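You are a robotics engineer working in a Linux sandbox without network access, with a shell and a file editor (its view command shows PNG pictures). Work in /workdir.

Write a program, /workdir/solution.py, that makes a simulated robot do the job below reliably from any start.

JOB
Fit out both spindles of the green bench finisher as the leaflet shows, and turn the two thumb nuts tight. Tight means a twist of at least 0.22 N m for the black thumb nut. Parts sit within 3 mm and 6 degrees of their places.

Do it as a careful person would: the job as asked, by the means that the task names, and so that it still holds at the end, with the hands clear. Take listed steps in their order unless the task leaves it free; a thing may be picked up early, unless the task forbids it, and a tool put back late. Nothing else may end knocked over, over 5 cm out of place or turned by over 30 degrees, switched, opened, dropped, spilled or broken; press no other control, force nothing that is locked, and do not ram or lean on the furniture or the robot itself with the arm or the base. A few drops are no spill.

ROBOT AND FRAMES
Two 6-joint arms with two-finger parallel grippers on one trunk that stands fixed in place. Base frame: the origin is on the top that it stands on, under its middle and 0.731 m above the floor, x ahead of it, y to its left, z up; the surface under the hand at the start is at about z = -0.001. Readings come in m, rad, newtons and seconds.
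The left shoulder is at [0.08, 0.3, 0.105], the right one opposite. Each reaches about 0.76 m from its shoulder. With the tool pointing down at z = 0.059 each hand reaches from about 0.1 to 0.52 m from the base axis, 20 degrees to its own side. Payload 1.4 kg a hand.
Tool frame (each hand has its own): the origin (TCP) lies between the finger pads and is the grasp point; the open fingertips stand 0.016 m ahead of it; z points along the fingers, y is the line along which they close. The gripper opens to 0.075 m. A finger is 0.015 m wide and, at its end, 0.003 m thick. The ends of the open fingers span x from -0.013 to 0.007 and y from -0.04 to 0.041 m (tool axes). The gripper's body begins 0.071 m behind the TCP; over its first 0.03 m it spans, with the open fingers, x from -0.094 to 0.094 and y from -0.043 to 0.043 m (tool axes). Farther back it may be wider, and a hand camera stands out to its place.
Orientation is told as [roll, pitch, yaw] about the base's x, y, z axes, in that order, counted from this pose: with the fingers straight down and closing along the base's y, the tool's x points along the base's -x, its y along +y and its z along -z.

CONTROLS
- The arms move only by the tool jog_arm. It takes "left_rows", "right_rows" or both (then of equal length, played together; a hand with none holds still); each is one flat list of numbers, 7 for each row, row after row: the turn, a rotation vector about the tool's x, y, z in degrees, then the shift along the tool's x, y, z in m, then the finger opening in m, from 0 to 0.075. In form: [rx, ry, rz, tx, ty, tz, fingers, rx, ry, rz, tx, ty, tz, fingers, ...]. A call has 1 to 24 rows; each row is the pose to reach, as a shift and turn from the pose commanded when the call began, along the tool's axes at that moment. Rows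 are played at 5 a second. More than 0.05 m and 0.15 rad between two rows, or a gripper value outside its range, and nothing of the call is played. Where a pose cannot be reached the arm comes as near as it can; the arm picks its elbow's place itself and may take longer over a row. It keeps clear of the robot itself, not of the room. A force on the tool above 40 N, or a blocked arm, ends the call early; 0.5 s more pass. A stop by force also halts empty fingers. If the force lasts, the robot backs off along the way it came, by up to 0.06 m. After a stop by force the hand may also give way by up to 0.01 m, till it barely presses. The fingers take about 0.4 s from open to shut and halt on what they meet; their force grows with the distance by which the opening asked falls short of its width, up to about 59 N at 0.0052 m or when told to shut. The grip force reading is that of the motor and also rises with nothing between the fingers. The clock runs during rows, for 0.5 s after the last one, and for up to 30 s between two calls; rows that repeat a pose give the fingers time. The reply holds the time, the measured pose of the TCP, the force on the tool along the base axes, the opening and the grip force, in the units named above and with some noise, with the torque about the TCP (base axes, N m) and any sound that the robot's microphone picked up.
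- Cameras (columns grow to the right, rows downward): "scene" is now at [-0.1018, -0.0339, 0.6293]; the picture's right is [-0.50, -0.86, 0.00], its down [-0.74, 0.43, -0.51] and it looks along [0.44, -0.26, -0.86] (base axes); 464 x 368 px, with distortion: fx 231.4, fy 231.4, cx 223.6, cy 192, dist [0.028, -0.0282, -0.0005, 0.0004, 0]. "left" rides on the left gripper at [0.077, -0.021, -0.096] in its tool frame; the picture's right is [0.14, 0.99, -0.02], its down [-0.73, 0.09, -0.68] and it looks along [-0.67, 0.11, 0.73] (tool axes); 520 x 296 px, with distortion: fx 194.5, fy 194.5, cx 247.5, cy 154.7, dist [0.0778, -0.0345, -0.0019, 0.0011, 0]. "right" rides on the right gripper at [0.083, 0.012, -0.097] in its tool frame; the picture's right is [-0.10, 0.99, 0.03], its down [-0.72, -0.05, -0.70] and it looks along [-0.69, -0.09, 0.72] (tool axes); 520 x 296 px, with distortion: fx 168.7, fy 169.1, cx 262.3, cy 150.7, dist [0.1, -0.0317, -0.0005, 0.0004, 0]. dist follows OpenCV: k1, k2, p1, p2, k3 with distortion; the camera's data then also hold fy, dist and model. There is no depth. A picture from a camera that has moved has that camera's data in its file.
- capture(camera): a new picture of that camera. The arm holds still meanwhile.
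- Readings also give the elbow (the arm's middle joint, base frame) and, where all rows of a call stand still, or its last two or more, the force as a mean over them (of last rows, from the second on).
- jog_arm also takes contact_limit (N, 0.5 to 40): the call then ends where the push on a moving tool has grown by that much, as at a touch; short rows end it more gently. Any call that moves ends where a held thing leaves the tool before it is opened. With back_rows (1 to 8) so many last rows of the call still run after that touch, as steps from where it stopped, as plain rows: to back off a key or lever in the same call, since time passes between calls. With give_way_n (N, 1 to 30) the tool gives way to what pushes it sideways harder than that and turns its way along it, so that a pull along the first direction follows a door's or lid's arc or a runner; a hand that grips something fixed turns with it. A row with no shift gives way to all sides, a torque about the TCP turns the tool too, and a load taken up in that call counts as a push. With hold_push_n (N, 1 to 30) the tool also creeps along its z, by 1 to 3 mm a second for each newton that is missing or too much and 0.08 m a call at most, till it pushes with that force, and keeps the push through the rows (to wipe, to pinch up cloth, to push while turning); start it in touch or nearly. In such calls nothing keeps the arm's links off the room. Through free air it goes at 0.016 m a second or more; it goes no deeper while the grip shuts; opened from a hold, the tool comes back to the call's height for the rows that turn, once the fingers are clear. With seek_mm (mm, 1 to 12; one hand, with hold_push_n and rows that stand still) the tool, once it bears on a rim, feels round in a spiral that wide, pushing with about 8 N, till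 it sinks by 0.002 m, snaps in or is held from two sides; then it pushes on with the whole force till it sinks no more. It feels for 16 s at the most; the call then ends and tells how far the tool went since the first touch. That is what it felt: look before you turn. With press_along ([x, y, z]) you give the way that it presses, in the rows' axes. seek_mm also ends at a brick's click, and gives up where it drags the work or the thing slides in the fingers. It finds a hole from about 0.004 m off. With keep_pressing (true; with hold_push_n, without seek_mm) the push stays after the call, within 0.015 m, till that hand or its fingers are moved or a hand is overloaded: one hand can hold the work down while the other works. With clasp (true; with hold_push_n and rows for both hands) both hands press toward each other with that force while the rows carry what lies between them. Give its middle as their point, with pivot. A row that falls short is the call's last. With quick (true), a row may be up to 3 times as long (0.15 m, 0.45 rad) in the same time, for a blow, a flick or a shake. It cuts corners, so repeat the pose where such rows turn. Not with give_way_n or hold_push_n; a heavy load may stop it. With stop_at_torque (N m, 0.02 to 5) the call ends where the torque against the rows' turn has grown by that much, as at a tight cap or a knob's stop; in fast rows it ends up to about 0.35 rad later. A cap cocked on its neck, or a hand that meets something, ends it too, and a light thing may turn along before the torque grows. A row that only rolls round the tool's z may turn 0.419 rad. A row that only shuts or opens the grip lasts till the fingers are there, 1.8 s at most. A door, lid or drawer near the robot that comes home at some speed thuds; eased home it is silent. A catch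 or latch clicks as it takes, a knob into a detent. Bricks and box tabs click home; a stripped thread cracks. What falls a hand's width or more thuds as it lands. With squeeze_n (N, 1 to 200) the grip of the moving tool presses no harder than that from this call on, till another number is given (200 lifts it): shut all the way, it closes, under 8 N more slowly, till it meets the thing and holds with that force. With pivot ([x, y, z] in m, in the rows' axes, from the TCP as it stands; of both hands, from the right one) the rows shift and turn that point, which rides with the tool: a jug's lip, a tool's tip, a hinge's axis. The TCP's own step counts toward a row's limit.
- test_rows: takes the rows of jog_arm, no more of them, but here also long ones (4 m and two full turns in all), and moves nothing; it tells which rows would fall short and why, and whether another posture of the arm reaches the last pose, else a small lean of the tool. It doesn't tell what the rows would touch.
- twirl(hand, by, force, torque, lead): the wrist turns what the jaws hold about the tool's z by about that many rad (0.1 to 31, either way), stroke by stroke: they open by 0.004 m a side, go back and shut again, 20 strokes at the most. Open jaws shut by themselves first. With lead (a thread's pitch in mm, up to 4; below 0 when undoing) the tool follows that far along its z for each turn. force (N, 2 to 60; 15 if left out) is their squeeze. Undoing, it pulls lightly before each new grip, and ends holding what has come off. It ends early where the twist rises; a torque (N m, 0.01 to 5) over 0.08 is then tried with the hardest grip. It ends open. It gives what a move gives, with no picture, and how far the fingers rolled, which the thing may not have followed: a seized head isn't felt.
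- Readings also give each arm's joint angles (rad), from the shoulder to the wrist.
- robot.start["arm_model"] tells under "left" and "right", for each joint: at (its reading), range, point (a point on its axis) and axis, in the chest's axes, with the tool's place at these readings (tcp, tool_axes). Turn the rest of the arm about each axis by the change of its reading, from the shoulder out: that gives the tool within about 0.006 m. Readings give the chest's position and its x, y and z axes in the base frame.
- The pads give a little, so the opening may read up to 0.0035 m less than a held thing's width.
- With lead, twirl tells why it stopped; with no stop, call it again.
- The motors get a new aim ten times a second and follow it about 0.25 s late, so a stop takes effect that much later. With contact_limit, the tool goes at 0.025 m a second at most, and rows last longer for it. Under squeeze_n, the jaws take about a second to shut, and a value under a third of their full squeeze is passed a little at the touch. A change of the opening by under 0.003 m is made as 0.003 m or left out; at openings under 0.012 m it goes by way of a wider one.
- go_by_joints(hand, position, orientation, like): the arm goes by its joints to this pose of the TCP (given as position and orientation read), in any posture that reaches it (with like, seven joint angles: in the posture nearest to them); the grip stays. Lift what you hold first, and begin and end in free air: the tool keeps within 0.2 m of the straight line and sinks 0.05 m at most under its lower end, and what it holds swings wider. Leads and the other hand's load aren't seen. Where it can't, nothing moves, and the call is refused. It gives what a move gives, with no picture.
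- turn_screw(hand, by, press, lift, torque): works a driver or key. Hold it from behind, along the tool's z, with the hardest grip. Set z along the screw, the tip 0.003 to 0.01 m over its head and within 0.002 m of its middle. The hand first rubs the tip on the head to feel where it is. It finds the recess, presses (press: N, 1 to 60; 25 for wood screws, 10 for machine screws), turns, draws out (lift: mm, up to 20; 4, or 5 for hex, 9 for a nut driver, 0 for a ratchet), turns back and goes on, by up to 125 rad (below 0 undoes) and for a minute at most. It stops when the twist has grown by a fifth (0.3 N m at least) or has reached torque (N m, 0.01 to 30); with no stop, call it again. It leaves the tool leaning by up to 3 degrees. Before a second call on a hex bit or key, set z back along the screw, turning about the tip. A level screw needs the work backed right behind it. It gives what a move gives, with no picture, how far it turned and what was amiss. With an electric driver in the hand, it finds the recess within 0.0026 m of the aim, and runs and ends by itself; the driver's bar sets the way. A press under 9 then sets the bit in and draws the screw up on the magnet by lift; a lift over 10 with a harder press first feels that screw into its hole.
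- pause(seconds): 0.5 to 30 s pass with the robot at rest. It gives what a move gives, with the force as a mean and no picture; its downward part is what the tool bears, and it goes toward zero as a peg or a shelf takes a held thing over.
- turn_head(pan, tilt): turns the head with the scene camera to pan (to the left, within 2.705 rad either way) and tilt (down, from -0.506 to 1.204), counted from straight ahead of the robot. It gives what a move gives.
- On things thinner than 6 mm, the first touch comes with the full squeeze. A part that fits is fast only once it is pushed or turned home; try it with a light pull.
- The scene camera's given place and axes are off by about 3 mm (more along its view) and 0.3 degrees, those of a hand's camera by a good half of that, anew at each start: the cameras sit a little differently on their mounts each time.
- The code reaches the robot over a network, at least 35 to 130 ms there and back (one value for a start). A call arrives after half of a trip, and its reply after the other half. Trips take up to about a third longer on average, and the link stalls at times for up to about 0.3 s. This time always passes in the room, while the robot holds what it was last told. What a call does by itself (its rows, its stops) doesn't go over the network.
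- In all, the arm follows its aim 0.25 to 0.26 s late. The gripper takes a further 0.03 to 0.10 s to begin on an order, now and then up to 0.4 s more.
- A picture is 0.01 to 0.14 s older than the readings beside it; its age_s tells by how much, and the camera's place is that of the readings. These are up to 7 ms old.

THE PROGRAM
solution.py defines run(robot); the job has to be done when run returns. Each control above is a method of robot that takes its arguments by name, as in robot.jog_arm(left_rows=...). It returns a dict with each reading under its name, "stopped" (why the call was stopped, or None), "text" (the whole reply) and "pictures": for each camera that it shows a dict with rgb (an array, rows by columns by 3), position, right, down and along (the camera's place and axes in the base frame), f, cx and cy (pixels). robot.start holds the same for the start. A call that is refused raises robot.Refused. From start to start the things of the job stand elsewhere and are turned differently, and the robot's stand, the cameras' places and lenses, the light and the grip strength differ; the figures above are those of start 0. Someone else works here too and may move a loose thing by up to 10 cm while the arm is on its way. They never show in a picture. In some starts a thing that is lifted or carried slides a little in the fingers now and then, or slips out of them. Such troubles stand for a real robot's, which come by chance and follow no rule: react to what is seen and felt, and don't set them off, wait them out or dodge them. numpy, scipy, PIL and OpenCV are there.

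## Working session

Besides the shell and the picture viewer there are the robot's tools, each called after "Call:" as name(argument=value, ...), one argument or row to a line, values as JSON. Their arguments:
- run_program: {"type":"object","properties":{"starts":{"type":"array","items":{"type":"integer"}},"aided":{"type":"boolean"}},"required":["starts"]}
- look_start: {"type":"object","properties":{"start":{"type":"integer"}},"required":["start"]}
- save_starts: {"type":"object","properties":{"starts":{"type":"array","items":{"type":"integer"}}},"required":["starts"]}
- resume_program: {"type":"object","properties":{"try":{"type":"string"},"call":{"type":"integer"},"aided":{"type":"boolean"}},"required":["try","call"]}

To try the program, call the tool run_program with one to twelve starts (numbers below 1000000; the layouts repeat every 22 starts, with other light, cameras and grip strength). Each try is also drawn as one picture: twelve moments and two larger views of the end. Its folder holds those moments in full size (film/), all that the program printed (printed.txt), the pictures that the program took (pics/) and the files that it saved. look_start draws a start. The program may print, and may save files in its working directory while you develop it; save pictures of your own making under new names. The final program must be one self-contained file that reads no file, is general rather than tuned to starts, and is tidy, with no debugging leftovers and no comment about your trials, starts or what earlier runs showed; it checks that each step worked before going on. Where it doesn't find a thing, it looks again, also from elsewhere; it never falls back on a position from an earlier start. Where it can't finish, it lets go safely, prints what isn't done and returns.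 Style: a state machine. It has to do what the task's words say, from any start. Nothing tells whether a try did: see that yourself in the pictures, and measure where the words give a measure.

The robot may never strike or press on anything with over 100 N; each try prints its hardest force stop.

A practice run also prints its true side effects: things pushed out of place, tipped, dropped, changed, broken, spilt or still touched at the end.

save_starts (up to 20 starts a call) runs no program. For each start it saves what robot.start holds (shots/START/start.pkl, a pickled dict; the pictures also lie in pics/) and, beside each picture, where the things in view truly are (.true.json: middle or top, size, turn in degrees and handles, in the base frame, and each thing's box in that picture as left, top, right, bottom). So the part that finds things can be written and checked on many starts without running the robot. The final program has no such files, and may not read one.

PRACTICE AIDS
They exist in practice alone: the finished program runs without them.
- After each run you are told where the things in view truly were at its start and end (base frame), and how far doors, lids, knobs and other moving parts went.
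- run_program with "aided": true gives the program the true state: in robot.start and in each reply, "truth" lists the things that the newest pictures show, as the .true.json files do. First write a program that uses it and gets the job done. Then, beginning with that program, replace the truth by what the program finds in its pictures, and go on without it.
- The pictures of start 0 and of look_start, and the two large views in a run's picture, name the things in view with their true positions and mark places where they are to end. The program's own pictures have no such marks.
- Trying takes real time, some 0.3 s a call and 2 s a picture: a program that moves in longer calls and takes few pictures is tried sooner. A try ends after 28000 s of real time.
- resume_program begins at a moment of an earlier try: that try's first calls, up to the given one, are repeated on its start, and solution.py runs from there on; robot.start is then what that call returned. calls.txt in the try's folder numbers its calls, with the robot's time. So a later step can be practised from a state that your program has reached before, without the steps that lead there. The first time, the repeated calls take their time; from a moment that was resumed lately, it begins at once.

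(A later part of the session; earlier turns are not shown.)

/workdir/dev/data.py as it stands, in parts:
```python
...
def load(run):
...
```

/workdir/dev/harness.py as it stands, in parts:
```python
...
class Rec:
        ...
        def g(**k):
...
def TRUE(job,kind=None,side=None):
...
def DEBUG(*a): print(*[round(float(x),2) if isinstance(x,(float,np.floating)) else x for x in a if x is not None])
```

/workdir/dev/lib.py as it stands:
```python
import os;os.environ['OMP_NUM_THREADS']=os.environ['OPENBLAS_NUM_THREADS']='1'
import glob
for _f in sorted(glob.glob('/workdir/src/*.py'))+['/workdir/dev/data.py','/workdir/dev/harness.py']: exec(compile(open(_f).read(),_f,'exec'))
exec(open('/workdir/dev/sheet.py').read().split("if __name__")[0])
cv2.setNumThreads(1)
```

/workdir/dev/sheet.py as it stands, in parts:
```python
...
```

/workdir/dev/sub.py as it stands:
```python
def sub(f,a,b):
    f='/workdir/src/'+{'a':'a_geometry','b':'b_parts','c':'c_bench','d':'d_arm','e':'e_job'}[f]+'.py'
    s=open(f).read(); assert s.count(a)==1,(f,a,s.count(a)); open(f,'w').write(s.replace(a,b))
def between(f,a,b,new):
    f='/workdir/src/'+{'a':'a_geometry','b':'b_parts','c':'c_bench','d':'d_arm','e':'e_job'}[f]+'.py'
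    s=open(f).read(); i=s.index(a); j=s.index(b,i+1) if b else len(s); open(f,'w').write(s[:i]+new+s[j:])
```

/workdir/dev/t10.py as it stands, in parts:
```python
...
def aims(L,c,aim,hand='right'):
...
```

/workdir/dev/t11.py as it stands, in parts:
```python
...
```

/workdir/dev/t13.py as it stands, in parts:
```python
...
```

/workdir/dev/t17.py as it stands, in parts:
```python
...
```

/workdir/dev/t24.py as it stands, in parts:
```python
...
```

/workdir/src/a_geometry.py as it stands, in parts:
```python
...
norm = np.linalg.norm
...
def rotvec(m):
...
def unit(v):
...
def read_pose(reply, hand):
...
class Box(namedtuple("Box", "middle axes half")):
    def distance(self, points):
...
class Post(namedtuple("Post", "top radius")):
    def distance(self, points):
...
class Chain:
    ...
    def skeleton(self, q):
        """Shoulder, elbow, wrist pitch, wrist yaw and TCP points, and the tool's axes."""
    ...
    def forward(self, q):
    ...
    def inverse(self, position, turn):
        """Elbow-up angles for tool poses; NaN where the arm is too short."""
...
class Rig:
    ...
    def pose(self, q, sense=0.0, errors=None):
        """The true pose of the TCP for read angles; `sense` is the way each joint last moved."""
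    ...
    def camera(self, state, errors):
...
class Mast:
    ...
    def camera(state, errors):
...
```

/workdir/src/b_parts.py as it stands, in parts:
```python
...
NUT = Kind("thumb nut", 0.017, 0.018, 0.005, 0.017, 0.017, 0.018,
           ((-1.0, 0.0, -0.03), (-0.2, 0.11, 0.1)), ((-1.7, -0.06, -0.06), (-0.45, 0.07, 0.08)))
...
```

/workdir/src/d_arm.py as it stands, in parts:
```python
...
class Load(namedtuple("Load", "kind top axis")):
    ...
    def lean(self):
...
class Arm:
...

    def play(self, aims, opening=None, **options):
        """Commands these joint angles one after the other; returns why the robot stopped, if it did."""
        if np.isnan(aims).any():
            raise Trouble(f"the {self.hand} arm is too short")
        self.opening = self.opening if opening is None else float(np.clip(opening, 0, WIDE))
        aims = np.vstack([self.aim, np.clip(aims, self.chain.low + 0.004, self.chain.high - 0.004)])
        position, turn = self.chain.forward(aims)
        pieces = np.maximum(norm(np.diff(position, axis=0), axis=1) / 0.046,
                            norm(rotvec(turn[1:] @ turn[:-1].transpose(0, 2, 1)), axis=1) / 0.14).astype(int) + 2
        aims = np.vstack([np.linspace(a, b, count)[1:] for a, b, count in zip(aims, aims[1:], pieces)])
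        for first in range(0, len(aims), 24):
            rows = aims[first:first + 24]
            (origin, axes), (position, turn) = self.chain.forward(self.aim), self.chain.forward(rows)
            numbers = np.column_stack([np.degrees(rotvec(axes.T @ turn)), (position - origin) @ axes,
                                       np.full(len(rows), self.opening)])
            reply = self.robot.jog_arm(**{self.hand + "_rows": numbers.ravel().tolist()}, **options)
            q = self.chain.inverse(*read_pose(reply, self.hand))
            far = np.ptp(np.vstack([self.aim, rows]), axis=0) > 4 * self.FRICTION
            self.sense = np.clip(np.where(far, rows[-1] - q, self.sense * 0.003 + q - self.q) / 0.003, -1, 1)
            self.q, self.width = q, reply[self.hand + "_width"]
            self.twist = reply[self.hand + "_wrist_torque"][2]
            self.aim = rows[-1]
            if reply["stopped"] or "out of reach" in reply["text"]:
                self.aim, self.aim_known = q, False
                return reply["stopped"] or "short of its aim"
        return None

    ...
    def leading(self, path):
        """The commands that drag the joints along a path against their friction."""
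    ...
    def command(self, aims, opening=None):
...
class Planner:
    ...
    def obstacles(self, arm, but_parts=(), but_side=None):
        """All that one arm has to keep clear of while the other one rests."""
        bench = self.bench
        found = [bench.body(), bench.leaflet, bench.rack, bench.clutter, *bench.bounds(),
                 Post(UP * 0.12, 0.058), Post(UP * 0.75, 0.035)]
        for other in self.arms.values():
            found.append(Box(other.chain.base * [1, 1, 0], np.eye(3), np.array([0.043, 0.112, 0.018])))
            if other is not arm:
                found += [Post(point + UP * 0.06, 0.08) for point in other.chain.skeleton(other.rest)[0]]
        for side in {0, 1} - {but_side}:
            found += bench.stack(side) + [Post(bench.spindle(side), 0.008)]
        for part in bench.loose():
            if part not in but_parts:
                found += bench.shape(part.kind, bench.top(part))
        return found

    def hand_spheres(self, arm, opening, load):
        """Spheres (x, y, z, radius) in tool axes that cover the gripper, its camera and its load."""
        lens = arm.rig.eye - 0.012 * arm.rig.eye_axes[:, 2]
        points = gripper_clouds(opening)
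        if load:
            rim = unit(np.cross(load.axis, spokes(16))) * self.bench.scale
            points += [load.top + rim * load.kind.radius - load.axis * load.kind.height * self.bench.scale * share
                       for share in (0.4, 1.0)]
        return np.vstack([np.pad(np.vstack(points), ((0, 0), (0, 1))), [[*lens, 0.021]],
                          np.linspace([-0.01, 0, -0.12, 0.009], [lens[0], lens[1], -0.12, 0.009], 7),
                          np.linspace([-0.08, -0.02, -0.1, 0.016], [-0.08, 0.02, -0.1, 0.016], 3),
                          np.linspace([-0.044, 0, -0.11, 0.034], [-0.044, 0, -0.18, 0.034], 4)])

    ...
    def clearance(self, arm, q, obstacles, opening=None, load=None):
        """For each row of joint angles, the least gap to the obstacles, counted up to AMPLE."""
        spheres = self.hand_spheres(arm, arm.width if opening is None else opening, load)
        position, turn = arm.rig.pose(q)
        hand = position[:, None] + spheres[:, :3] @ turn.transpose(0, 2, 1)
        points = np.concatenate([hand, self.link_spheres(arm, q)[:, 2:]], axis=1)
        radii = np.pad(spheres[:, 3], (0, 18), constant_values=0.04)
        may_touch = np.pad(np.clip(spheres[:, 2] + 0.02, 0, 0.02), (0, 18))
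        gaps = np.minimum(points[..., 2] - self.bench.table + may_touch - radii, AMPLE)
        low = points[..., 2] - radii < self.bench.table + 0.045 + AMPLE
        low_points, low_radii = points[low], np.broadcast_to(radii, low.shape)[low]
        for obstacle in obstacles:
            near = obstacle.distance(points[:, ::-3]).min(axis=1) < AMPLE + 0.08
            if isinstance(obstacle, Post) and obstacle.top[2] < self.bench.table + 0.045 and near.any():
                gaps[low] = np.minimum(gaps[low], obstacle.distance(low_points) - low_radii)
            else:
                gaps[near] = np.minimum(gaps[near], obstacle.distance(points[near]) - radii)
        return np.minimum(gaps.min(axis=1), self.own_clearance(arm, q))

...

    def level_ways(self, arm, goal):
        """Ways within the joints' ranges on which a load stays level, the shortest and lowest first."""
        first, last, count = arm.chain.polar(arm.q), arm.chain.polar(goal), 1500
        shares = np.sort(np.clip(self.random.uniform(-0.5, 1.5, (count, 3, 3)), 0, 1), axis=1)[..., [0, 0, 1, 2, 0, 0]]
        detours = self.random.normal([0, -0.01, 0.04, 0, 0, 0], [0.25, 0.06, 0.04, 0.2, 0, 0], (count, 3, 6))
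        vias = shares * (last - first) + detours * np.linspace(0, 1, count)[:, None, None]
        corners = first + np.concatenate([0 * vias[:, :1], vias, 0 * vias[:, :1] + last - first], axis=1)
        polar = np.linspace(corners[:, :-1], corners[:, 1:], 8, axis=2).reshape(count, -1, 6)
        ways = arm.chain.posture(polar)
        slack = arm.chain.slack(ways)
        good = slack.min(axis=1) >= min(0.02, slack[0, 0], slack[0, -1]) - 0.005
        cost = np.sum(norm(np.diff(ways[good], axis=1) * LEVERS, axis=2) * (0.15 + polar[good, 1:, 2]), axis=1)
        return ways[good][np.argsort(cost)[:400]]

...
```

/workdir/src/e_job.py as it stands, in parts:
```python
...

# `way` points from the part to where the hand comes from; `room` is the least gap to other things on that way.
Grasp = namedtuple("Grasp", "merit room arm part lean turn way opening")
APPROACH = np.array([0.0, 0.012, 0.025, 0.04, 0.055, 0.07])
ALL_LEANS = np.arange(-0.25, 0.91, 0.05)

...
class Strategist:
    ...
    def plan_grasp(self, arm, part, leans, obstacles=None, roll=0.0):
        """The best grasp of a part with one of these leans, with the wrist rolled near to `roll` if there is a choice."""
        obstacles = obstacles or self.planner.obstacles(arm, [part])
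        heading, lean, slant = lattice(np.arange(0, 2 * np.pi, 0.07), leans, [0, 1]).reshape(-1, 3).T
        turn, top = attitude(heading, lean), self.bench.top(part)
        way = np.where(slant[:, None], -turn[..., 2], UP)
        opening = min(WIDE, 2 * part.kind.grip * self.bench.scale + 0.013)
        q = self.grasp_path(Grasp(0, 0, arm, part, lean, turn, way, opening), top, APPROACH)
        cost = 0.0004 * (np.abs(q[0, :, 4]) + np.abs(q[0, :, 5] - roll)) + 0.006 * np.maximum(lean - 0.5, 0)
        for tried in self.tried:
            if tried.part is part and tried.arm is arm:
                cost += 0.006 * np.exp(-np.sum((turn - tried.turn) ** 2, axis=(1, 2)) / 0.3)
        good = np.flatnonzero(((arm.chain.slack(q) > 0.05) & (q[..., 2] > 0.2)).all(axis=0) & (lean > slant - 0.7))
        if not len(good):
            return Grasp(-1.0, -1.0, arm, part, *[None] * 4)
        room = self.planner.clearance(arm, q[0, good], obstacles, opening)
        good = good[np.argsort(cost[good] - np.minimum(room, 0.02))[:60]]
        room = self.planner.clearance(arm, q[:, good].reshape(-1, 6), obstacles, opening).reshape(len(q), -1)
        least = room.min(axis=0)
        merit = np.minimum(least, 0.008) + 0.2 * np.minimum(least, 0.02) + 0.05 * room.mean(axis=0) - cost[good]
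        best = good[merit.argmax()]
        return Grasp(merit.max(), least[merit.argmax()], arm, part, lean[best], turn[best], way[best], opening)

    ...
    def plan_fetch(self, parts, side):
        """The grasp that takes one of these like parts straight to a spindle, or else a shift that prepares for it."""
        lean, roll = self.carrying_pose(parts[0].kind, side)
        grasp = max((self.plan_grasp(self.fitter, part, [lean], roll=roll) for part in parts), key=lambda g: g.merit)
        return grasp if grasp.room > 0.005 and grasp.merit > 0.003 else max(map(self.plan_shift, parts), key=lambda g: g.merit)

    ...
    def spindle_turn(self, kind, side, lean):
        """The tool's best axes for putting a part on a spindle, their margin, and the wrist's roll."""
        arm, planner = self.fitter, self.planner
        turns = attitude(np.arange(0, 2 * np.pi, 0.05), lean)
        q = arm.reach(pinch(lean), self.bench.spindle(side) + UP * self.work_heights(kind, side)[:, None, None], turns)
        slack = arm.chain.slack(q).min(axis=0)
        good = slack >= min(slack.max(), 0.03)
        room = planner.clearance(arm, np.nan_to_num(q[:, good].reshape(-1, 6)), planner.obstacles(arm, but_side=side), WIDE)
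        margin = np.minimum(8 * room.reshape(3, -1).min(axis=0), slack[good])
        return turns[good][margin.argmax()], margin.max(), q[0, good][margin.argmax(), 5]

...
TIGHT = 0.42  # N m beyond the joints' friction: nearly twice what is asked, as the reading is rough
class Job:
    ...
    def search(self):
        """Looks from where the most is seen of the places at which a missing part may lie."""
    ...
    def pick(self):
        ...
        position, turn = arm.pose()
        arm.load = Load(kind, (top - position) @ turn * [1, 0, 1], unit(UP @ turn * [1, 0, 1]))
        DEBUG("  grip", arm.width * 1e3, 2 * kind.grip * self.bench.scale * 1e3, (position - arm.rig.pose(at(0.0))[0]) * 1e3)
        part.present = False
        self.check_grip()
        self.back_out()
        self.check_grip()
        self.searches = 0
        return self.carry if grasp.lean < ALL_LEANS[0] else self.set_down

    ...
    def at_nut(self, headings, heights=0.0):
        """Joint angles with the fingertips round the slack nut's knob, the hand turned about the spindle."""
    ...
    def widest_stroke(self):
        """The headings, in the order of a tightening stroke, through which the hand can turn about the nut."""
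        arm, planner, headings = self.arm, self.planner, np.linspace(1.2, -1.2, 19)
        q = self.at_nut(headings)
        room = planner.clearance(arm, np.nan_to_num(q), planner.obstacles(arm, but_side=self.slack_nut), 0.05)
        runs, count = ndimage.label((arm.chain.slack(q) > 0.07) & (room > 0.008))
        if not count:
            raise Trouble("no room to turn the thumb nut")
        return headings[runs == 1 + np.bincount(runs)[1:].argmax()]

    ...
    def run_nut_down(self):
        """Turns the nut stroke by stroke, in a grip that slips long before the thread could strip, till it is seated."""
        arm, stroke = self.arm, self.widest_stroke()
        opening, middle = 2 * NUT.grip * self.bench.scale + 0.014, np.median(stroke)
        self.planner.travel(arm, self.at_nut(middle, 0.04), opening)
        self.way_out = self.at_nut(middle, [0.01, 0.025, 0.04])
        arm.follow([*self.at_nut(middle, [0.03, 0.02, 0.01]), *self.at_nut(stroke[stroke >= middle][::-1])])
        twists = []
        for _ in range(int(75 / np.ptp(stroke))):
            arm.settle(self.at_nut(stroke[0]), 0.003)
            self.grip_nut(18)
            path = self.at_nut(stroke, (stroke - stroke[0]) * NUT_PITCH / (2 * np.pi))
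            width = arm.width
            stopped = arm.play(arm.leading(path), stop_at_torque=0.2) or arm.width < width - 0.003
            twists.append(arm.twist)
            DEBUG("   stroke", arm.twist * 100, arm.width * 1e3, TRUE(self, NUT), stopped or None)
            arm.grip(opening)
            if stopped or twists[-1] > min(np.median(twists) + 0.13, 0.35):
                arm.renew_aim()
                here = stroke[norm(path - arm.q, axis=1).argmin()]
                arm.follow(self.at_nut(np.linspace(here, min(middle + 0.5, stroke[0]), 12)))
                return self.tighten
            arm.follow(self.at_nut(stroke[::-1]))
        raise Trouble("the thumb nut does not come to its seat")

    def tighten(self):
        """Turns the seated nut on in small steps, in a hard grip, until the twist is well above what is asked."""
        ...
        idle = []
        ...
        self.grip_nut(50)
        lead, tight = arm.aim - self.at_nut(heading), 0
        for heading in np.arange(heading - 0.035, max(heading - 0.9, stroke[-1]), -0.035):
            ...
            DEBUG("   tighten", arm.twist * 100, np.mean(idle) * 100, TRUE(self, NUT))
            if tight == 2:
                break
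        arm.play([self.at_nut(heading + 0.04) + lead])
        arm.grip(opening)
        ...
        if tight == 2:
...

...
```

```bash
cd /workdir && python - <<'E'
exec(open('dev/sub.py').read())
sub('d','''    def play(self, aims, opening=None, **options):''','''    def rows(self, aims):
        """Joint angles in the form that the robot takes."""
        (origin, axes), (position, turn) = self.chain.forward(self.aim), self.chain.forward(aims)
        numbers = [np.degrees(rotvec(axes.T @ turn)), (position - origin) @ axes, np.full(len(aims), self.opening)]
        return {self.hand + "_rows": np.column_stack(numbers).ravel().tolist()}

    def stand_off(self, aims):
        """Near its own foot the robot bars some poses: moves them outward by the least that it accepts."""
        position, turn = self.chain.forward(aims)
        outward = (position - self.chain.base) * [1, 1, 0]
        outward = unit(outward) * (norm(outward, axis=1, keepdims=True) < 0.15)
        for shift in np.arange(0, 0.0081, 0.002) if outward.any() else ():
            moved = self.chain.inverse(position + shift * outward, turn)
            if "robot's body" not in self.robot.test_rows(**self.rows(moved))["text"]:
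                return moved
        return aims

    def play(self, aims, opening=None, **options):''')
between('d','''            rows = aims[first:first + 24]''','''            q = self.chain.inverse(*read_pose(reply''','''            rows = self.stand_off(aims[first:first + 24])
            reply = self.robot.jog_arm(**self.rows(rows), **options)
''')
sub('d','lens = arm.rig.eye - 0.012 * arm.rig.eye_axes[:, 2]','camera = arm.rig.eye + arm.rig.eye_axes @ [0.007, 0.012, -0.016]')
sub('d','[[*lens, 0.021]]','[[*camera, 0.022]]')
sub('d','[lens[0], lens[1], -0.12, 0.009]','[camera[0], camera[1], -0.12, 0.009]')
sub('d','np.array([0.043, 0.112, 0.018])','np.array([0.039, 0.106, 0.018])')
sub('d','''        position, turn = arm.rig.pose(q)
        hand = position[:, None]''','''        q = np.nan_to_num(q)
        position, turn = arm.rig.pose(q)
        hand = position[:, None]''')
between('d','''        return np.minimum(gaps.min(axis=1), self.own_clearance(arm, q))''','''    def level_ways''','''        return np.minimum(gaps.min(axis=1), self.own_clearance(arm, q, spheres))

    @staticmethod
    def own_clearance(arm, q, spheres):
        """The gap between the hand and the space round its own foot and upper arm that the robot keeps it from."""
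        joints, turn = arm.chain.skeleton(q)
        hand = joints[:, 4:] + spheres[:, :3] @ turn.transpose(0, 2, 1)
        foot = Box(arm.chain.base * [1, 1, 0], np.eye(3), np.array([0.015, 0.083, 0.047])).distance(hand) - 0.021
        upper, reach = unit(joints[:, 1:2] - joints[:, :1]), hand - joints[:, :1]
        beside = norm(reach - upper * np.maximum(np.sum(reach * upper, axis=2, keepdims=True), 0), axis=2) - 0.042
        return np.min(np.minimum(foot, beside) - spheres[:, 3], axis=1)

''')
sub('e','np.nan_to_num(q[:, good].reshape(-1, 6))','q[:, good].reshape(-1, 6)')
sub('e','planner.clearance(arm, np.nan_to_num(q), planner','planner.clearance(arm, q, planner')
sub('e','''# `way` points from the part to where the hand comes from; `room` is the least gap to other things on that way.
Grasp = namedtuple("Grasp", "merit room arm part lean turn way opening")''','''# `way` points from the part to where the hand comes from; `room` is the least gap to other things on that way.
# A `direct` grasp takes the part to its spindle, any other to a better place on the table.
Grasp = namedtuple("Grasp", "merit room arm part lean turn way opening direct", defaults=[False])''')
sub('e','ALL_LEANS = np.arange(-0.25, 0.91, 0.05)','ALL_LEANS = np.arange(-0.65, 0.91, 0.05)')
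sub('e','0.006 * np.maximum(lean - 0.5, 0)','0.006 * np.abs(lean - lean.clip(-0.4, 0.5))')
sub('e','''        return grasp if grasp.room > 0.005 and grasp.merit > 0.003 else max(map(self.plan_shift, parts), key=lambda g: g.merit)''','''        if grasp.room > 0.005 and grasp.merit > 0.002:
            return grasp._replace(direct=True)
        return max(map(self.plan_shift, parts), key=lambda g: g.merit)''')
sub('e','self.carry if grasp.lean < ALL_LEANS[0] else','self.carry if grasp.direct else')
E
python dev/t24.py 0 > /tmp/a0 & python dev/t24.py 1; wait; cat /tmp/a0; for s in 17 10; do grep -E "stroke|tighten" runs/023_start$s/out.txt | cut -c1-110 | head -62 | tail -34; done
```

```text
1 thumb nut 90  right -0.35 room 6.81 -0.6
3 spacer 127  right -0.44 room 16.72 1.11
5 brass disc 102  right -0.44 room 18.21 -0.63
7 red drum 150  right -0.5 room 20.58 1.35
11 brass disc 118  right -0.44 room 12.12 -1.12
13 black brush 134  right -0.59 room 16.83 1.53
15 thumb nut 107  right -0.2 room 22.07 -0.71
17 brass disc 135  right -0.44 room 19.39 1.11
17 spacer 130  right -0.44 room 21.66 -0.38
19 thumb nut 122  right -0.47 room 11.5 1.29
21 red drum 109  right -0.5 room 20.26 -0.6
2 black brush 123  right -0.35 room 29.54 -0.54
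4 flange 138  right -0.44 room 19.4 1.01
6 brass disc 87  right -0.44 room 6.26 -0.58
6 brown brush 142  right -0.59 room 8.86 -1.22
8 red drum 105  right -0.5 room 18.81 -0.53
10 spacer 145  right -0.44 room 18.42 -0.52
10 brass disc 105  right -0.44 room 9.15 -0.37
12 red drum 140  right -0.5 room 20.7 0.1
14 spacer 99  right -0.44 room 10.38 -0.74
14 brass disc 141  right -0.44 room 22.12 0.1
16 brass disc 106  right 0.0 room 12.67 -0.62
16 flange 147  right -0.44 room 9.83 -0.06
18 brass disc 127  right -0.15 room 22.68 -0.61
18 thumb nut 104  right -0.15 room 18.07 -0.7
20 black brush 143  right -0.59 room 20.23 -1.68
   tighten 14.0 10.0 ([382, -277, 194], 0, -172.0)
   tighten 16.0 10.0 ([382, -277, 194], 0, -174.0)
@ 593    stroke -12.0 33.5 ([382, -277, 194], 0, 175.0) stopped in row 5 (right hand): the torque grew by the 
   tighten 16.0 11.67 ([382, -277, 194], 0, 175.0)
   tighten 15.0 11.67 ([382, -277, 194], 0, 172.0)
   tighten 12.0 11.67 ([382, -277, 194], 0, 170.0)
   tighten 12.0 11.67 ([382, -277, 194], 0, 168.0)
   tighten 13.0 11.67 ([382, -277, 194], 0, 167.0)
   tighten 14.0 11.67 ([382, -277, 194], 0, 165.0)
   tighten 16.0 11.67 ([382, -277, 194], 0, 162.0)
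   tighten 12.0 11.67 ([382, -277, 194], 0, 160.0)
   tighten 14.0 11.67 ([382, -277, 194], 0, 159.0)
   tighten 15.0 11.67 ([382, -277, 194], 0, 157.0)
   tighten 14.0 11.67 ([382, -277, 194], 0, 155.0)
   tighten 13.0 11.67 ([382, -277, 194], 0, 153.0)
   tighten 15.0 11.67 ([382, -277, 194], 0, 151.0)
   tighten 20.0 11.67 ([382, -277, 193], 0, 149.0)
   tighten 13.0 11.67 ([382, -277, 193], 0, 148.0)
   tighten 13.0 11.67 ([382, -277, 193], 0, 146.0)
   tighten 17.0 11.67 ([382, -277, 193], 0, 144.0)
   tighten 19.0 11.67 ([382, -277, 193], 0, 142.0)
   tighten 13.0 11.67 ([382, -277, 193], 0, 140.0)
   tighten 16.0 11.67 ([382, -277, 193], 0, 138.0)
   tighten 13.0 11.67 ([382, -277, 193], 0, 136.0)
   tighten 14.0 11.67 ([382, -277, 193], 0, 135.0)
   tighten 15.0 11.67 ([382, -277, 193], 0, 133.0)
   tighten 16.0 11.67 ([382, -277, 193], 0, 131.0)
   tighten 12.0 11.67 ([382, -277, 193], 0, 129.0)
@ 632    stroke -11.0 33.3 ([382, -277, 193], 0, 116.0) stopped in row 5 (right hand): the torque grew by the 
   tighten 15.0 10.67 ([382, -277, 193], 0, 115.0)
   tighten 10.0 10.67 ([382, -277, 193], 0, 113.0)
   tighten 13.0 10.67 ([382, -277, 193], 0, 111.0)
   tighten 8.0 10.67 ([382, -277, 193], 0, 109.0)
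   tighten 13.0 10.67 ([382, -277, 193], 0, 108.0)
   stroke 14.0 32.0 ([414, -342, 188], 0, -12.0)
   stroke 15.0 32.0 ([414, -342, 187], 0, -134.0)
   stroke 15.0 31.6 ([414, -342, 187], 0, 102.0)
   stroke 12.0 31.5 ([414, -342, 186], 0, -19.0)
   stroke 12.0 31.5 ([414, -342, 186], 0, -141.0)
   stroke 7.0 31.5 ([414, -342, 185], 0, 98.0)
   stroke 14.0 31.6 ([414, -342, 185], 0, -23.0)
   stroke 10.0 31.6 ([414, -342, 184], 0, -143.0)
   stroke -14.0 31.8 ([414, -342, 184], 0, -155.0) stopped in row 4 (right hand): the torque grew by the amoun
   tighten 16.0 10.67 ([414, -342, 184], 0, -156.0)
   tighten 16.0 10.67 ([414, -342, 184], 0, -158.0)
   tighten 14.0 10.67 ([414, -342, 184], 0, -160.0)
   tighten 11.0 10.67 ([414, -342, 184], 0, -162.0)
   tighten 17.0 10.67 ([414, -342, 184], 0, -164.0)
   tighten 15.0 10.67 ([414, -342, 184], 0, -167.0)
   tighten 12.0 10.67 ([414, -342, 184], 0, -168.0)
   tighten 18.0 10.67 ([414, -342, 184], 0, -170.0)
   tighten 15.0 10.67 ([414, -342, 184], 0, -172.0)
   tighten 14.0 10.67 ([414, -342, 184], 0, -174.0)
   tighten 14.0 10.67 ([414, -342, 184], 0, -176.0)
   tighten 15.0 10.67 ([414, -342, 184], 0, -178.0)
   tighten 18.0 10.67 ([414, -342, 184], 0, -180.0)
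   tighten 14.0 10.67 ([414, -342, 184], 0, 178.0)
   tighten 15.0 10.67 ([414, -342, 184], 0, 177.0)
   tighten 15.0 10.67 ([414, -342, 184], 0, 175.0)
   tighten 17.0 10.67 ([414, -342, 184], 0, 173.0)
   tighten 15.0 10.67 ([414, -342, 184], 0, 170.0)
   tighten 14.0 10.67 ([414, -342, 184], 0, 169.0)
   tighten 17.0 10.67 ([414, -342, 184], 0, 166.0)
   tighten 14.0 10.67 ([414, -342, 184], 0, 165.0)
   tighten 14.0 10.67 ([414, -342, 184], 0, 162.0)
   tighten 14.0 10.67 ([414, -342, 184], 0, 161.0)
   tighten 16.0 10.67 ([414, -342, 184], 0, 158.0)
   tighten 13.0 10.67 ([414, -342, 184], 0, 156.0)
```

```bash
cd /workdir && cat > dev/t30.py <<'E'
import sys,re
for run in sys.argv[1:]:
    L=open(f'runs/{run}/out.txt').read().split('\n');blocks=[];last=[]
    for l in L:
        m=re.search(r'stroke (\S+) (\S+) (?:\(\[.*\], \d+, (\S+)\))?(.*)',l)
        if m: last.append((float(m[1]),m[3],m[4][11:50]));blocks.append((last[-3:],[]))
        m=re.search(r'tighten (\S+) (\S+) (?:\(\[.*\], \d+, (\S+)\))?',l)
        if m: blocks[-1][1].append((round(float(m[1])-float(m[2])),m[3]))
    print(run,'strokes',len(blocks),'tries',sum('   try' in l for l in L),'stuck',sum('stuck' in l for l in L),'on',[tuple(map(float,re.search(r'on (\S+) (\S+)',l).groups())) for l in L if '   on ' in l and (float(l.split(' on ')[1].split()[0])<.45 or float(l.split(' on ')[1].split()[1])>2)])
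    for s,t in blocks:
        if t and t[-1][0]>20: print('   ',s[-2:],t[-9:])
E
python dev/t30.py 023_start{0,4,8,10,14,17} | tr -d "'"
```

```text
023_start0 strokes 36 tries 16 stuck 5 on [(0.44, 0.0)]
    [(13.0, -75.0, ), (-26.0, -103.0,  row 10 (right hand): the torque grew b)] [(31, -103.0), (34, -105.0), (41, -107.0), (47, -109.0), (49, -110.0)]
    [(12.0, -41.0, ), (36.0, -98.0, )] [(23, -98.0), (61, -98.0), (75, -99.0)]
023_start4 strokes 38 tries 17 stuck 1 on []
    [(11.0, -85.0, ), (25.0, -168.0, )] [(32, -169.0), (36, -171.0), (40, -172.0), (39, -174.0), (43, -176.0), (48, -178.0)]
    [(8.0, 31.0, ), (4.0, 9.0,  row 12 (right hand): the held thing le)] [(29, 9.0), (45, 9.0), (45, 9.0)]
023_start8 strokes 41 tries 15 stuck 4 on [(0.37, 0.0)]
    [(17.0, -84.0, ), (1.0, -122.0,  row 16 (right hand): the held thing le)] [(27, -122.0), (39, -123.0), (25, -123.0), (22, -123.0), (19, -124.0), (31, -124.0), (37, -124.0), (43, -125.0), (49, -126.0)]
    [(11.0, -142.0, ), (-22.0, 123.0,  row 18 (right hand): the torque grew b)] [(45, 123.0), (38, 123.0), (15, 123.0), (22, 123.0), (29, 123.0), (36, 123.0), (41, 123.0), (49, 123.0), (51, 122.0)]
023_start10 strokes 39 tries 21 stuck 8 on [(0.67, 2.19)]
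    [(10.0, 151.0, ), (12.0, 93.0, )] [(38, 92.0), (48, 91.0), (54, 89.0)]
    [(10.0, 35.0, ), (-23.0, 11.0,  row 7 (right hand): the torque grew by)] [(56, 11.0), (78, 11.0)]
023_start14 strokes 41 tries 18 stuck 5 on []
    [(16.0, 83.0, ), (-19.0, 83.0,  row 4 (right hand): the torque grew by)] [(38, 83.0), (47, 81.0), (50, 79.0)]
    [(8.0, -21.0, ), (-4.0, -37.0,  row 16 (right hand): the held thing le)] [(38, -37.0), (65, -37.0), (79, -37.0)]
023_start17 strokes 45 tries 15 stuck 0 on []
    [(8.0, -75.0, ), (-20.0, -174.0,  row 18 (right hand): the torque grew b)] [(39, -174.0), (51, -175.0), (54, -177.0)]
    [(9.0, -132.0, ), (33.0, 142.0, )] [(29, 142.0), (79, 142.0), (115, 141.0)]
```

```bash
cd /workdir && cat > dev/t31.py <<'E'
exec(open('dev/lib.py').read())
for run in sys.argv[1:]:
  L=pickle.load(open(f'runs/{run}/log.pkl','rb'));n=max(i for i,l in enumerate(L) if l[3]=='tighten');print(run)
  for i in range(n-int(os.environ.get('N',17)),n-2):
    f,k,r,tag=L[i];p=np.array(r['right_position'])
    T=sorted([t for t in r.get('truth',[]) if norm(np.array(t['centre'])-p)<.04],key=lambda t:-t['centre'][2])[:2]
    print(' ',i,r['_fn'][-3:-1],len(k.get('right_rows',[]))//7,'F',np.round(r['right_ft_force']).astype(int),'T',(np.array(r['right_wrist_torque'])*100).astype(int),'w',round(r['right_width']*1e3,1),r['right_grip_force'],[(round(t['centre'][2]*1e3),t['yaw']) for t in T])
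E
python dev/t31.py 023_start17 023_start0 | tr -d "'"
```

```text
023_start17
  1183 [grip_nut, grip] 3 F [-5  4  0] T [-11  -8  -6] w 33.1 16.1 [(188, -13.0), (173, -111.0)]
  1184 [drive, run_nut_down] 18 F [-5  1  0] T [-2 14  9] w 32.9 15.2 [(187, -132.0), (173, -111.0)]
  1185 [run_nut_down, grip] 3 F [-7  0 -5] T [ 8 -8  8] w 48.1 0.1 [(187, -133.0), (173, -111.0)]
  1186 [follow, command] 20 F [-4  5 -6] T [-9 -3 -8] w 48.1 0.0 [(187, -133.0), (173, -111.0)]
  1187 [grip_nut, grip] 3 F [-5  5  0] T [ -8  -5 -10] w 33.1 15.6 [(187, -133.0), (173, -111.0)]
  1188 [drive, run_nut_down] 18 F [-3 -2  0] T [ 2 -8 33] w 31.9 16.0 [(187, 142.0), (173, -111.0)]
  1189 [run_nut_down, grip] 3 F [-4 -1 -3] T [-2 -7  9] w 47.9 0.0 [(187, 142.0), (173, -111.0)]
  1190 [follow, command] 24 F [-5  4 -5] T [ -9  -8 -11] w 47.9 0.2 [(187, 142.0), (173, -111.0)]
  1191 [follow, command] 4 F [ 6 -4  4] T [ 6  9 10] w 47.9 0.2 [(187, 142.0), (173, -111.0)]
  1192 [follow, command] 3 F [ 3 -2  2] T [ 3  8 10] w 47.9 0.1 [(187, 142.0), (173, -111.0)]
  1193 [follow, command] 3 F [ 3 -3  4] T [3 8 8] w 47.9 0.1 [(187, 142.0), (173, -111.0)]
  1194 [grip_nut, grip] 3 F [ 4 -1  3] T [-13   8   8] w 33.1 54.4 [(187, 142.0), (173, -111.0)]
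  1195 [tighten, command] 2 F [ 4 -4  5] T [ 0  1 38] w 33.1 53.8 [(187, 142.0), (173, -111.0)]
  1196 [tighten, command] 2 F [ 4 -5  3] T [ 36 -17  88] w 33.1 53.9 [(187, 142.0), (173, -111.0)]
  1197 [tighten, command] 2 F [ 3 -6  4] T [ 56 -30 124] w 33.1 53.5 [(187, 141.0), (173, -111.0)]
023_start0
  665 [grip_nut, grip] 3 F [-3  2  0] T [-11  -8  -3] w 32.0 13.8 [(188, 80.0), (173, 154.0)]
  666 [drive, run_nut_down] 18 F [-5 -2  0] T [ 3 17 12] w 31.7 16.7 [(187, -41.0), (173, 154.0)]
  667 [run_nut_down, grip] 3 F [-1  1  0] T [1 1 1] w 46.8 0.1 [(187, -43.0), (173, 154.0)]
  668 [follow, command] 20 F [-5  3 -5] T [-10  -6  -7] w 46.8 0.0 [(187, -43.0), (173, 154.0)]
  669 [grip_nut, grip] 3 F [-4  4  0] T [-21 -14 -10] w 31.7 13.9 [(187, -43.0), (173, 154.0)]
  670 [drive, run_nut_down] 19 F [-5 -3 -1] T [ 8 -3 36] w 32.0 19.9 [(187, -98.0), (173, 154.0)]
  671 [run_nut_down, grip] 3 F [-1  0  0] T [ 0 -8 -3] w 46.8 0.0 [(187, -98.0), (173, 154.0)]
  672 [follow, command] 24 F [-4  4 -4] T [ -5  -9 -11] w 46.8 0.1 [(187, -98.0), (173, 154.0)]
  673 [follow, command] 4 F [ 5 -2  3] T [6 7 9] w 46.8 0.1 [(187, -98.0), (173, 154.0)]
  674 [follow, command] 3 F [ 5 -3  4] T [5 9 8] w 46.8 0.0 [(187, -98.0), (173, 154.0)]
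  675 [follow, command] 3 F [ 5 -4  4] T [ 9  9 11] w 46.8 0.1 [(187, -98.0), (173, 154.0)]
  676 [grip_nut, grip] 3 F [ 4 -2  3] T [ 4  1 20] w 30.9 47.1 [(187, -98.0), (173, 154.0)]
  677 [tighten, command] 2 F [ 4 -1  2] T [ -3 -12  32] w 30.9 47.1 [(187, -98.0), (173, 154.0)]
  678 [tighten, command] 2 F [ 2 -3  2] T [23 -6 70] w 30.9 46.4 [(187, -98.0), (173, 154.0)]
  679 [tighten, command] 2 F [ 4 -3  3] T [23  9 84] w 30.7 46.0 [(187, -99.0), (173, 154.0)]
```

```bash
cd /workdir && python - <<'E'
exec(open('dev/sub.py').read())
sub('e','''            width = arm.width
            stopped = arm.play(arm.leading(path), stop_at_torque=0.2) or arm.width < width - 0.003
''','''            aims, width = arm.leading(path), arm.width
            stopped = arm.play(aims[:3]) or arm.play(aims[2:], stop_at_torque=0.2) or arm.width < width - 0.003
''')
between('e','''        lead, tight = arm.aim''','''        arm.play([self.at_nut(heading + 0.04)''','''        lead, tight = arm.aim - self.at_nut(heading), False
        for heading in np.arange(heading - 0.035, max(heading - 0.9, stroke[-1]), -0.035):
            before = arm.twist
            arm.command([self.at_nut(heading) + lead] * 2)
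            tight = (before + arm.twist) / 2 - np.mean(idle) > TIGHT
            DEBUG("   tighten", arm.twist * 100, np.mean(idle) * 100, TRUE(self, NUT))
            if tight:
                break
''')
sub('e','if tight == 2:','if tight:')
E
for s in 0 4 17; do echo == $s; grep -B4 -A1 TROUBLE runs/023_start$s/out.txt | cut -c1-170; done; cat runs/023_start17/printed.txt | cut -c1-600; ls runs/023_start17
```

```text
== 0
   on 0.78 0.0 [0.8 1.9 0. ]
@ 210 plan spacer [ 189.4 -132.7] right -0.38 21.56
  spot 0.85 [ 0.1 -0.5  0. ]
  grip 0.0 24.27 [-0.5 -0.5 -0.9]
TROUBLE 216 Trouble in pick: the spacer is not in the fingers
@ 219 plan spacer [144.5  35.6] right -0.38 13.76
== 4
   on 0.78 0.0 [1.6 0.4 0. ]
@ 330 plan spacer [ 629.7 -577.7] right 0.75 -3.98
  spot 0.73 [-1.4  1.1  0. ]
  grip 20.1 23.53 [ 0.2 -0.8  2.8]
TROUBLE 342 Trouble in set_down: the right arm was stopped in row 24 (right hand): the held thing left the tool; the commanded pose is now the measured one
@ 345 @ 351 plan spacer [ 433.  -564.9] right -0.41 14.78
== 17
   on 0.68 0.0 [ 1.3 -2.3  0. ]
@ 63 plan flange [ 450.  -624.9] right -0.44 19.4
  spot 0.73 [-0.3  0.3  0. ]
  grip 0.0 38.29 [ 0.7  0.1 -0.5]
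TROUBLE 70 Trouble in pick: the flange is not in the fingers
@ 73 plan flange [421.6 -77.3] right 0.25 21.41
  spot 0.88 [-0.4  0.3  0. ]
  grip 37.3 38.28 [-0.2 -1.1  0.9]
TROUBLE 82 Trouble in set_down: the right arm was stopped in row 6 (right hand): the held thing left the tool; the commanded pose is now the measured one
@ 86 plan flange [ 464.  -352.7] right 0.15 9.57
--
@ 325 plan spacer [589.3 -57.8] left 0.85 6.11
@ 334 plan spacer [590.2 -57.6] left 0.85 6.16
  spot 0.74 [0.8 0.2 0. ]
  grip 0.0 25.2 [ 2.4 -4.1  8.8]
TROUBLE 347 Trouble in pick: the spacer is not in the fingers
@ 350 @ 359 plan spacer [589.5 -58.1] left 0.85 5.79
  spot 0.74 [-2.2  2.6  0. ]
  grip 0.4 25.2 [ 3.5 -4.5  9.5]
TROUBLE 375 Trouble in pick: the spacer is not in the fingers
@ 378 @ 386 plan spacer [589.1 -58.5] left 0.85 5.4
left; 0; None; !70 pick: the flange is not in the fingers; !82 set_down: the right arm was stopped in row 6 (right hand): the held thing left the tool; the command; !347 pick: the spacer is not in the fingers; !375 pick: the spacer is not in the fingers
calls.txt
film
film.png
job100.pkl
job1009.pkl
job1033.pkl
job1073.pkl
job1120.pkl
job1200.pkl
job1201.pkl
job129.pkl
job150.pkl
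job180.pkl
job216.pkl
job243.pkl
job253.pkl
job277.pkl
job301.pkl
job325.pkl
job334.pkl
job350.pkl
job359.pkl
job36.pkl
job378.pkl
job386.pkl
job408.pkl
job436.pkl
job461.pkl
job485.pkl
job511.pkl
job532.pkl
job593.pkl
job63.pkl
job632.pkl
job671.pkl
job710.pkl
job73.pkl
job757.pkl
job808.pkl
job855.pkl
job86.pkl
job898.pkl
job937.pkl
job976.pkl
job997.pkl
kept.pkl
log.pkl
out.txt
pics
printed.txt
seen.png
solution.py
```

```bash
cd /workdir && cat > dev/t32.py <<'E'
exec(open('dev/lib.py').read())
run=sys.argv[1];L=pickle.load(open(f'runs/{run}/log.pkl','rb'));name=sys.argv[2]
for i in range(int(sys.argv[3]),int(sys.argv[4])+1):
    f,k,r,tag=L[i];h='left' if 'left_rows' in k or 'left' in (k.get('hand'),k.get('camera')) else 'right'
    if h+'_position' not in r: print(' ',i,f,r['text'][:90] if f=='test_rows' else '');continue
    p=np.array(r[h+'_position'])
    T=sorted([t for t in r.get('truth',[]) if name in t['name']],key=lambda t:norm(np.array(t['centre'])-p))[:1]
    print(' ',i,'/'.join(r['_fn'][-4:-2]),len(k.get(h+'_rows',[]))//7,(p*1e3).round().astype(int),'F',np.round(r[h+'_ft_force']).astype(int),'w',round(r[h+'_width']*1e3,1),*[((np.array(t['centre'])*1e3).round().astype(int).tolist(),t['tilt']) for t in T],(r['stopped'] or '')[:70],r.get('sound') or '')
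E
python dev/t32.py 023_start0 spacer 211 219; python dev/t32.py 023_start17 flange 65 86;python dev/t32.py 023_start17 spacer 337 348; python dev/t32.py 023_start4 spacer 338 345
```

```text
  211 travel/follow 24 [ 245 -133  183] F [ 0 -1  2] w 74.9 ([192, -134, 7], 0)  
  212 travel/follow 13 [ 188 -128   86] F [1 0 2] w 74.9 ([192, -134, 7], 0)  
  213 capture 
  214 pick/follow 6 [ 188 -128   42] F [1 0 2] w 45.0 ([155, -97, 7], 0)  
  215 pick/follow 6 [ 188 -129   17] F [0 0 2] w 39.0 ([155, -97, 7], 0)  
  216 drive/pick 3 [ 189 -129   16] F [-2  0  2] w 0.0 ([155, -97, 7], 0)  
  217 drive/recover 3 [ 189 -129   16] F [-1  0  4] w 0.0 ([155, -97, 7], 0)  
  218 recover/let_go 3 [ 195 -140   17] F [ 0 -1  4] w 36.9 ([155, -97, 7], 0)  
  219 back_out/follow 7 [ 191 -129   88] F [ 0  1 -3] w 36.9 ([155, -97, 7], 0)  
  65 capture 
  66 pick/follow 6 [ 451 -619   34] F [0 0 2] w 50.9 ([415, -570, -2], 0)  
  67 settle/nudge 2 [ 451 -620   33] F [0 0 2] w 50.9 ([415, -570, -2], 0)  
  68 pick/follow 6 [ 453 -619   14] F [0 0 2] w 50.9 ([415, -570, -2], 0)  
  69 settle/nudge 2 [ 453 -619   13] F [-5  1  1] w 50.9 ([415, -570, -2], 0)  
  70 drive/pick 3 [ 453 -619   11] F [-7  4  0] w 0.0 ([415, -570, -2], 0)  
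  71 drive/recover 3 [ 453 -619   11] F [-8  3  1] w 0.0 ([415, -570, -2], 0)  
  72 recover/let_go 3 [ 454 -619   12] F [-7  3  0] w 50.9 ([415, -570, -2], 0)  
  73 back_out/follow 7 [ 448 -620   75] F [-1  0 -4] w 50.9 ([415, -570, -2], 0)  
  74 travel/follow 24 [430 -81 116] F [1 1 3] w 75.1 ([423, -74, -2], 0)  
  75 travel/follow 2 [419 -74  81] F [0 0 2] w 75.1 ([423, -74, -2], 0)  
  76 capture 
  77 pick/follow 6 [422 -74  33] F [0 0 3] w 50.9 ([423, -74, -2], 0)  
  78 pick/follow 6 [423 -73  14] F [2 0 3] w 50.9 ([423, -74, -2], 0)  
  79 drive/pick 3 [423 -74  13] F [2 1 3] w 37.3 ([424, -75, -2], 0)  
  80 back_out/follow 6 [421 -76  75] F [ 1  0 -4] w 37.3 ([421, -76, 58], 2)  
  81 travel/follow 11 [371 -64  77] F [7 4 1] w 37.3 ([375, -63, 60], 2)  
  82 set_down/follow 8 [373 -63  22] F [-1 -1  0] w 0.0 ([370, -70, -2], 0) stopped in row 6 (right hand): the held thing left the tool; the comma 
  83 drive/recover 3 [373 -63  22] F [0 0 0] w 0.0 ([370, -70, -2], 0)  
  84 recover/let_go 3 [372 -63  22] F [1 0 1] w 51.3 ([370, -70, -2], 0)  
  85 run/drive 0 [373 -64  22] F [1 0 0] w 51.3 ([370, -70, -2], 0)  
  86 back_out/follow 6 [373 -65  79] F [ 0 -1 -4] w 51.3 ([370, -70, -2], 0)  
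  337 capture 
  338 pick/follow 6 [569 -49  36] F [-8  7  0] w 38.0 ([591, -53, 0], 0)  
  339 settle/nudge 2 [570 -47  37] F [ 2 -2  1] w 38.0 ([591, -53, 0], 0)  
  340 settle/nudge 2 [572 -46  38] F [ 4 -3  3] w 38.0 ([591, -53, 0], 0)  
  341 settle/nudge 2 [574 -47  35] F [ 3 -3  2] w 38.0 ([591, -53, 0], 0)  
  342 settle/nudge 2 [574 -48  34] F [ 5 -4  0] w 38.0 ([591, -53, 0], 0)  
  343 settle/nudge 2 [567 -41  28] F [ 3 -4  0] w 38.0 ([591, -53, 0], 0)  
  344 pick/follow 6 [587 -54  22] F [-11   7  -1] w 38.0 ([591, -53, 0], 0)  
  345 settle/nudge 2 [588 -48  19] F [ 5 -4  2] w 38.0 ([591, -53, 0], 0)  
  346 settle/nudge 2 [591 -50  19] F [ 4 -3  2] w 38.0 ([591, -53, 0], 0)  
  347 drive/pick 3 [591 -51  19] F [ 5 -4  1] w 0.0 ([591, -53, 0], 0)  
  348 drive/recover 3 [591 -51  19] F [ 4 -4  1] w 0.0 ([591, -53, 0], 0)  
  338 settle/nudge 2 [ 632 -575   12] F [-10   5  -1] w 36.5 ([630, -576, 5], 0)  
  339 settle/nudge 2 [ 633 -576   12] F [ 2 -2  4] w 36.5 ([630, -576, 5], 0)  
  340 drive/pick 3 [ 634 -573   12] F [-1  0  4] w 20.1 ([631, -571, 5], 0)  
  341 back_out/follow 6 [ 587 -560   50] F [ 9 -5  1] w 20.1 ([572, -561, 50], 1)  
  342 travel/follow 24 [ 443 -515   70] F [0 0 1] w 0.0 ([432, -565, 5], 0) stopped in row 24 (right hand): the held thing left the tool; the comm 
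  343 drive/recover 3 [ 443 -514   70] F [ 1 -1  0] w 0.0 ([432, -565, 5], 0)  
  344 recover/let_go 3 [ 443 -514   70] F [0 0 0] w 36.9 ([432, -565, 5], 0)  
  345 run/drive 0 [ 444 -514   70] F [ 1  0 -1] w 36.9 ([432, -565, 5], 0)  
```

```bash
cd /workdir && W=0 python dev/t17.py 023_start17 336 347; W=0 python dev/t17.py 023_start17 388 402; grep -A3 "@ 386" runs/023_start17/out.txt
```

```text
336 travel/follow 16 p [539 -41  63] q [-69  78  90  72 -35 -34] lag [  8  10  31 -59  14   4] F [-6  5 -1] w 50.9 
337 capture
338 pick/follow 6 p [569 -49  36] q [-67  95  71  73 -33 -32] lag [ 11  15  31 -18  11  37] F [-8  7  0] w 38.0 
339 settle/nudge 2 p [570 -47  37] q [-66  94  72  73 -33 -30] lag [ 14 -19  67 -51  13  35] F [ 2 -2  1] w 38.0 
340 settle/nudge 2 p [572 -46  38] q [-66  95  71  72 -33 -30] lag [ 14 -21  95 -79  13  34] F [ 4 -3  3] w 38.0 
341 settle/nudge 2 p [574 -47  35] q [-66  94  74  69 -33 -30] lag [ 14 -21  68 -65  11  31] F [ 3 -3  2] w 38.0 
342 settle/nudge 2 p [574 -48  34] q [-66  94  75  68 -32 -29] lag [ 12 -20  66 -54   8  30] F [ 5 -4  0] w 38.0 
343 settle/nudge 2 p [567 -41  28] q [-66  94  75  72 -33 -29] lag [ 13 -19  65 -18 -18  29] F [ 3 -4  0] w 38.0 
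344 pick/follow 6 p [587 -54  22] q [-65 106  56  77 -32 -30] lag [ 14  13  45 -29  14  34] F [-11   7  -1] w 38.0 
345 settle/nudge 2 p [588 -48  19] q [-65 105  58  76 -32 -29] lag [ 13 -16  72 -61  13  38] F [ 5 -4  2] w 38.0 
346 settle/nudge 2 p [591 -50  19] q [-65 105  59  73 -32 -29] lag [ 13 -17  77 -65  11  35] F [ 4 -3  2] w 38.0 
347 drive/pick 3 p [591 -51  19] q [-64 105  60  72 -31 -29] lag [ 12 -15  74 -61   6  31] F [ 5 -4  1] w 0.0 
388 travel/follow 17 p [ 247 -318  260] q [-10 -45 139 169   0   0] lag [ -8 -10  12  27 -14  20] F [3 2 4] w 74.5 
389 travel/follow 24 p [465 -56 271] q [-76  38  85  90 -26 -46] lag [  9   6  62 -58 -29  30] F [ 0 -1  2] w 49.3 
390 travel/follow 10 p [535 -44  63] q [-70  78  90  72 -34 -34] lag [ 12  14  60 -56 -31  33] F [ 0 -1  2] w 49.3 
391 capture
392 pick/follow 6 p [569 -47  37] q [-66  94  72  73 -32 -31] lag [ 13  12  41 -25  13  36] F [-9  7 -1] w 38.3 
393 settle/nudge 2 p [570 -44  38] q [-66  93  73  73 -32 -30] lag [ 14 -19  80 -60  13  37] F [ 4 -4  3] w 38.3 
394 settle/nudge 2 p [571 -44  32] q [-66  94  75  69 -32 -30] lag [ 15 -19  70 -63  11  34] F [ 3 -3  1] w 38.3 
395 settle/nudge 2 p [572 -44  32] q [-66  94  75  69 -32 -29] lag [ 14 -20  76 -72  10  33] F [ 2 -2  1] w 38.3 
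396 settle/nudge 2 p [573 -44  32] q [-66  93  76  68 -33 -29] lag [ 14 -22  67 -66 -17  33] F [ 2 -3  1] w 38.3 
397 settle/nudge 2 p [573 -44  32] q [-66  93  76  68 -33 -30] lag [ 13 -22  69 -66 -16  34] F [ 2 -3  1] w 38.3 
398 pick/follow 6 p [587 -52  22] q [-65 105  57  76 -31 -30] lag [ 14   6  55 -33  12  30] F [-10   8  -1] w 38.3 
399 settle/nudge 2 p [586 -46  14] q [-64 105  61  75 -31 -29] lag [ 14 -21  74 -60  11  31] F [ 4 -6  2] w 38.3 
400 settle/nudge 2 p [590 -48  14] q [-64 105  62  72 -31 -29] lag [ 13 -27  73 -63  11  32] F [ 5 -4  1] w 38.3 
401 drive/pick 3 p [590 -48  14] q [-64 104  62  71 -31 -29] lag [ 13 -26  69 -54   9  32] F [ 2 -4  2] w 22.1 
402 back_out/follow 6 p [535 -40  53] q [-69  79  91  72 -34 -34] lag [ -1 -50  69 -16 -31   7] F [ 8 -6  0] w 22.1 
@ 378 @ 386 plan spacer [589.1 -58.5] left 0.85 5.4
  spot 0.71 [1.4 3.2 0. ]
  grip 22.1 25.19 [ 2.3 -3.9  3.8]
@ 408 plan spacer [ 255. -185.] right -0.38 20.75
```

```bash
cd /workdir && W=300 python dev/t17.py 023_start0 215 219; python - <<'E'
import pickle
L=pickle.load(open('/workdir/runs/023_start0/log.pkl','rb'))
print(L[218][1]);print(L[218][2]['text'][:900]);print(L[217][2]['right_joint angles'])
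E
```

```text
215 pick/follow 6 p [ 188 -129   17] q [ 80  37 172 140 -11  18] lag [ -7  21  13 -19  22 -17] F [0 0 2] w 39.0 
216 drive/pick 3 p [ 189 -129   16] q [ 80  38 171 141 -11  18] lag [ -7  19  14 -21  18 -16] F [-2  0  2] w 0.0 
217 drive/recover 3 p [ 189 -129   16] q [ 80  38 171 141 -11  18] lag [ -7  19  14 -21  18 -16] F [-1  0  4] w 0.0 
218 recover/let_go 3 p [ 195 -140   17] q [ 79  38 171 142  -6  16] lag [  4  19  15 -35 -35  -3] F [ 0 -1  4] w 36.9 
219 back_out/follow 7 p [ 191 -129   88] q [ 80  28 154 168 -11  18] lag [ -4 -23 -15  22 -18 -14] F [ 0  1 -3] w 36.9 
{'right_rows': [0.0, 0.0, 0.0, 0.0, 0.0, 0.0, 0.03726720517636474, 0.0, 0.0, 0.0, 0.0, 0.0, 0.0, 0.03726720517636474, 0.0, 0.0, 0.0, 0.0, 0.0, 0.0, 0.03726720517636474]}
clock: 426.8
left_position: [0.2399, 0.3542, 0.2611]
left_orientation: [0.007, -0.511, 0.292]
left_ft_force: [1.6, -2.2, 4.0]
left_mean force: [2.0, -1.21, 3.98]
left_wrist_torque: [-0.1, 0.09, 0.0]
left_width: 0.0749
left_grip_force: 0.0
left_joint angles: [-0.284, -0.449, 0.0, 1.627, 1.454, 1.581, 0.007]
left_elbow: [-0.031, 0.273, 0.3429]
right_position: [0.1951, -0.1395, 0.0174]
right_orientation: [-0.009, 0.372, 0.616]
right_ft_force: [0.0, -1.3, 4.3]
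right_mean force: [1.14, -1.4, 4.75]
right_wrist_torque: [0.01, -0.08, -0.03]
right_width: 0.0369
right_grip_force: 0.0
right_joint angles: [0.792, 0.375, 0.0, 1.953, 1.18, 1.517, 0.164]
right_elbow: [0.1421, -0.2171, 0.3511]
right joints allow a turn about the tool's z of: [1.92, -2.269]
chest position: [-0.0001, 0.0, 0.1049]
chest axes: [[1.0, 0.0, 0.0], [0.0, 1.0, 0.0], [0.0, 0.0, 1.0]]
head pan, tilt: [-0.45, 0.948]
[0.805, 0.375, 0.0, 1.955, 1.166, 1.464, 0.178]
```

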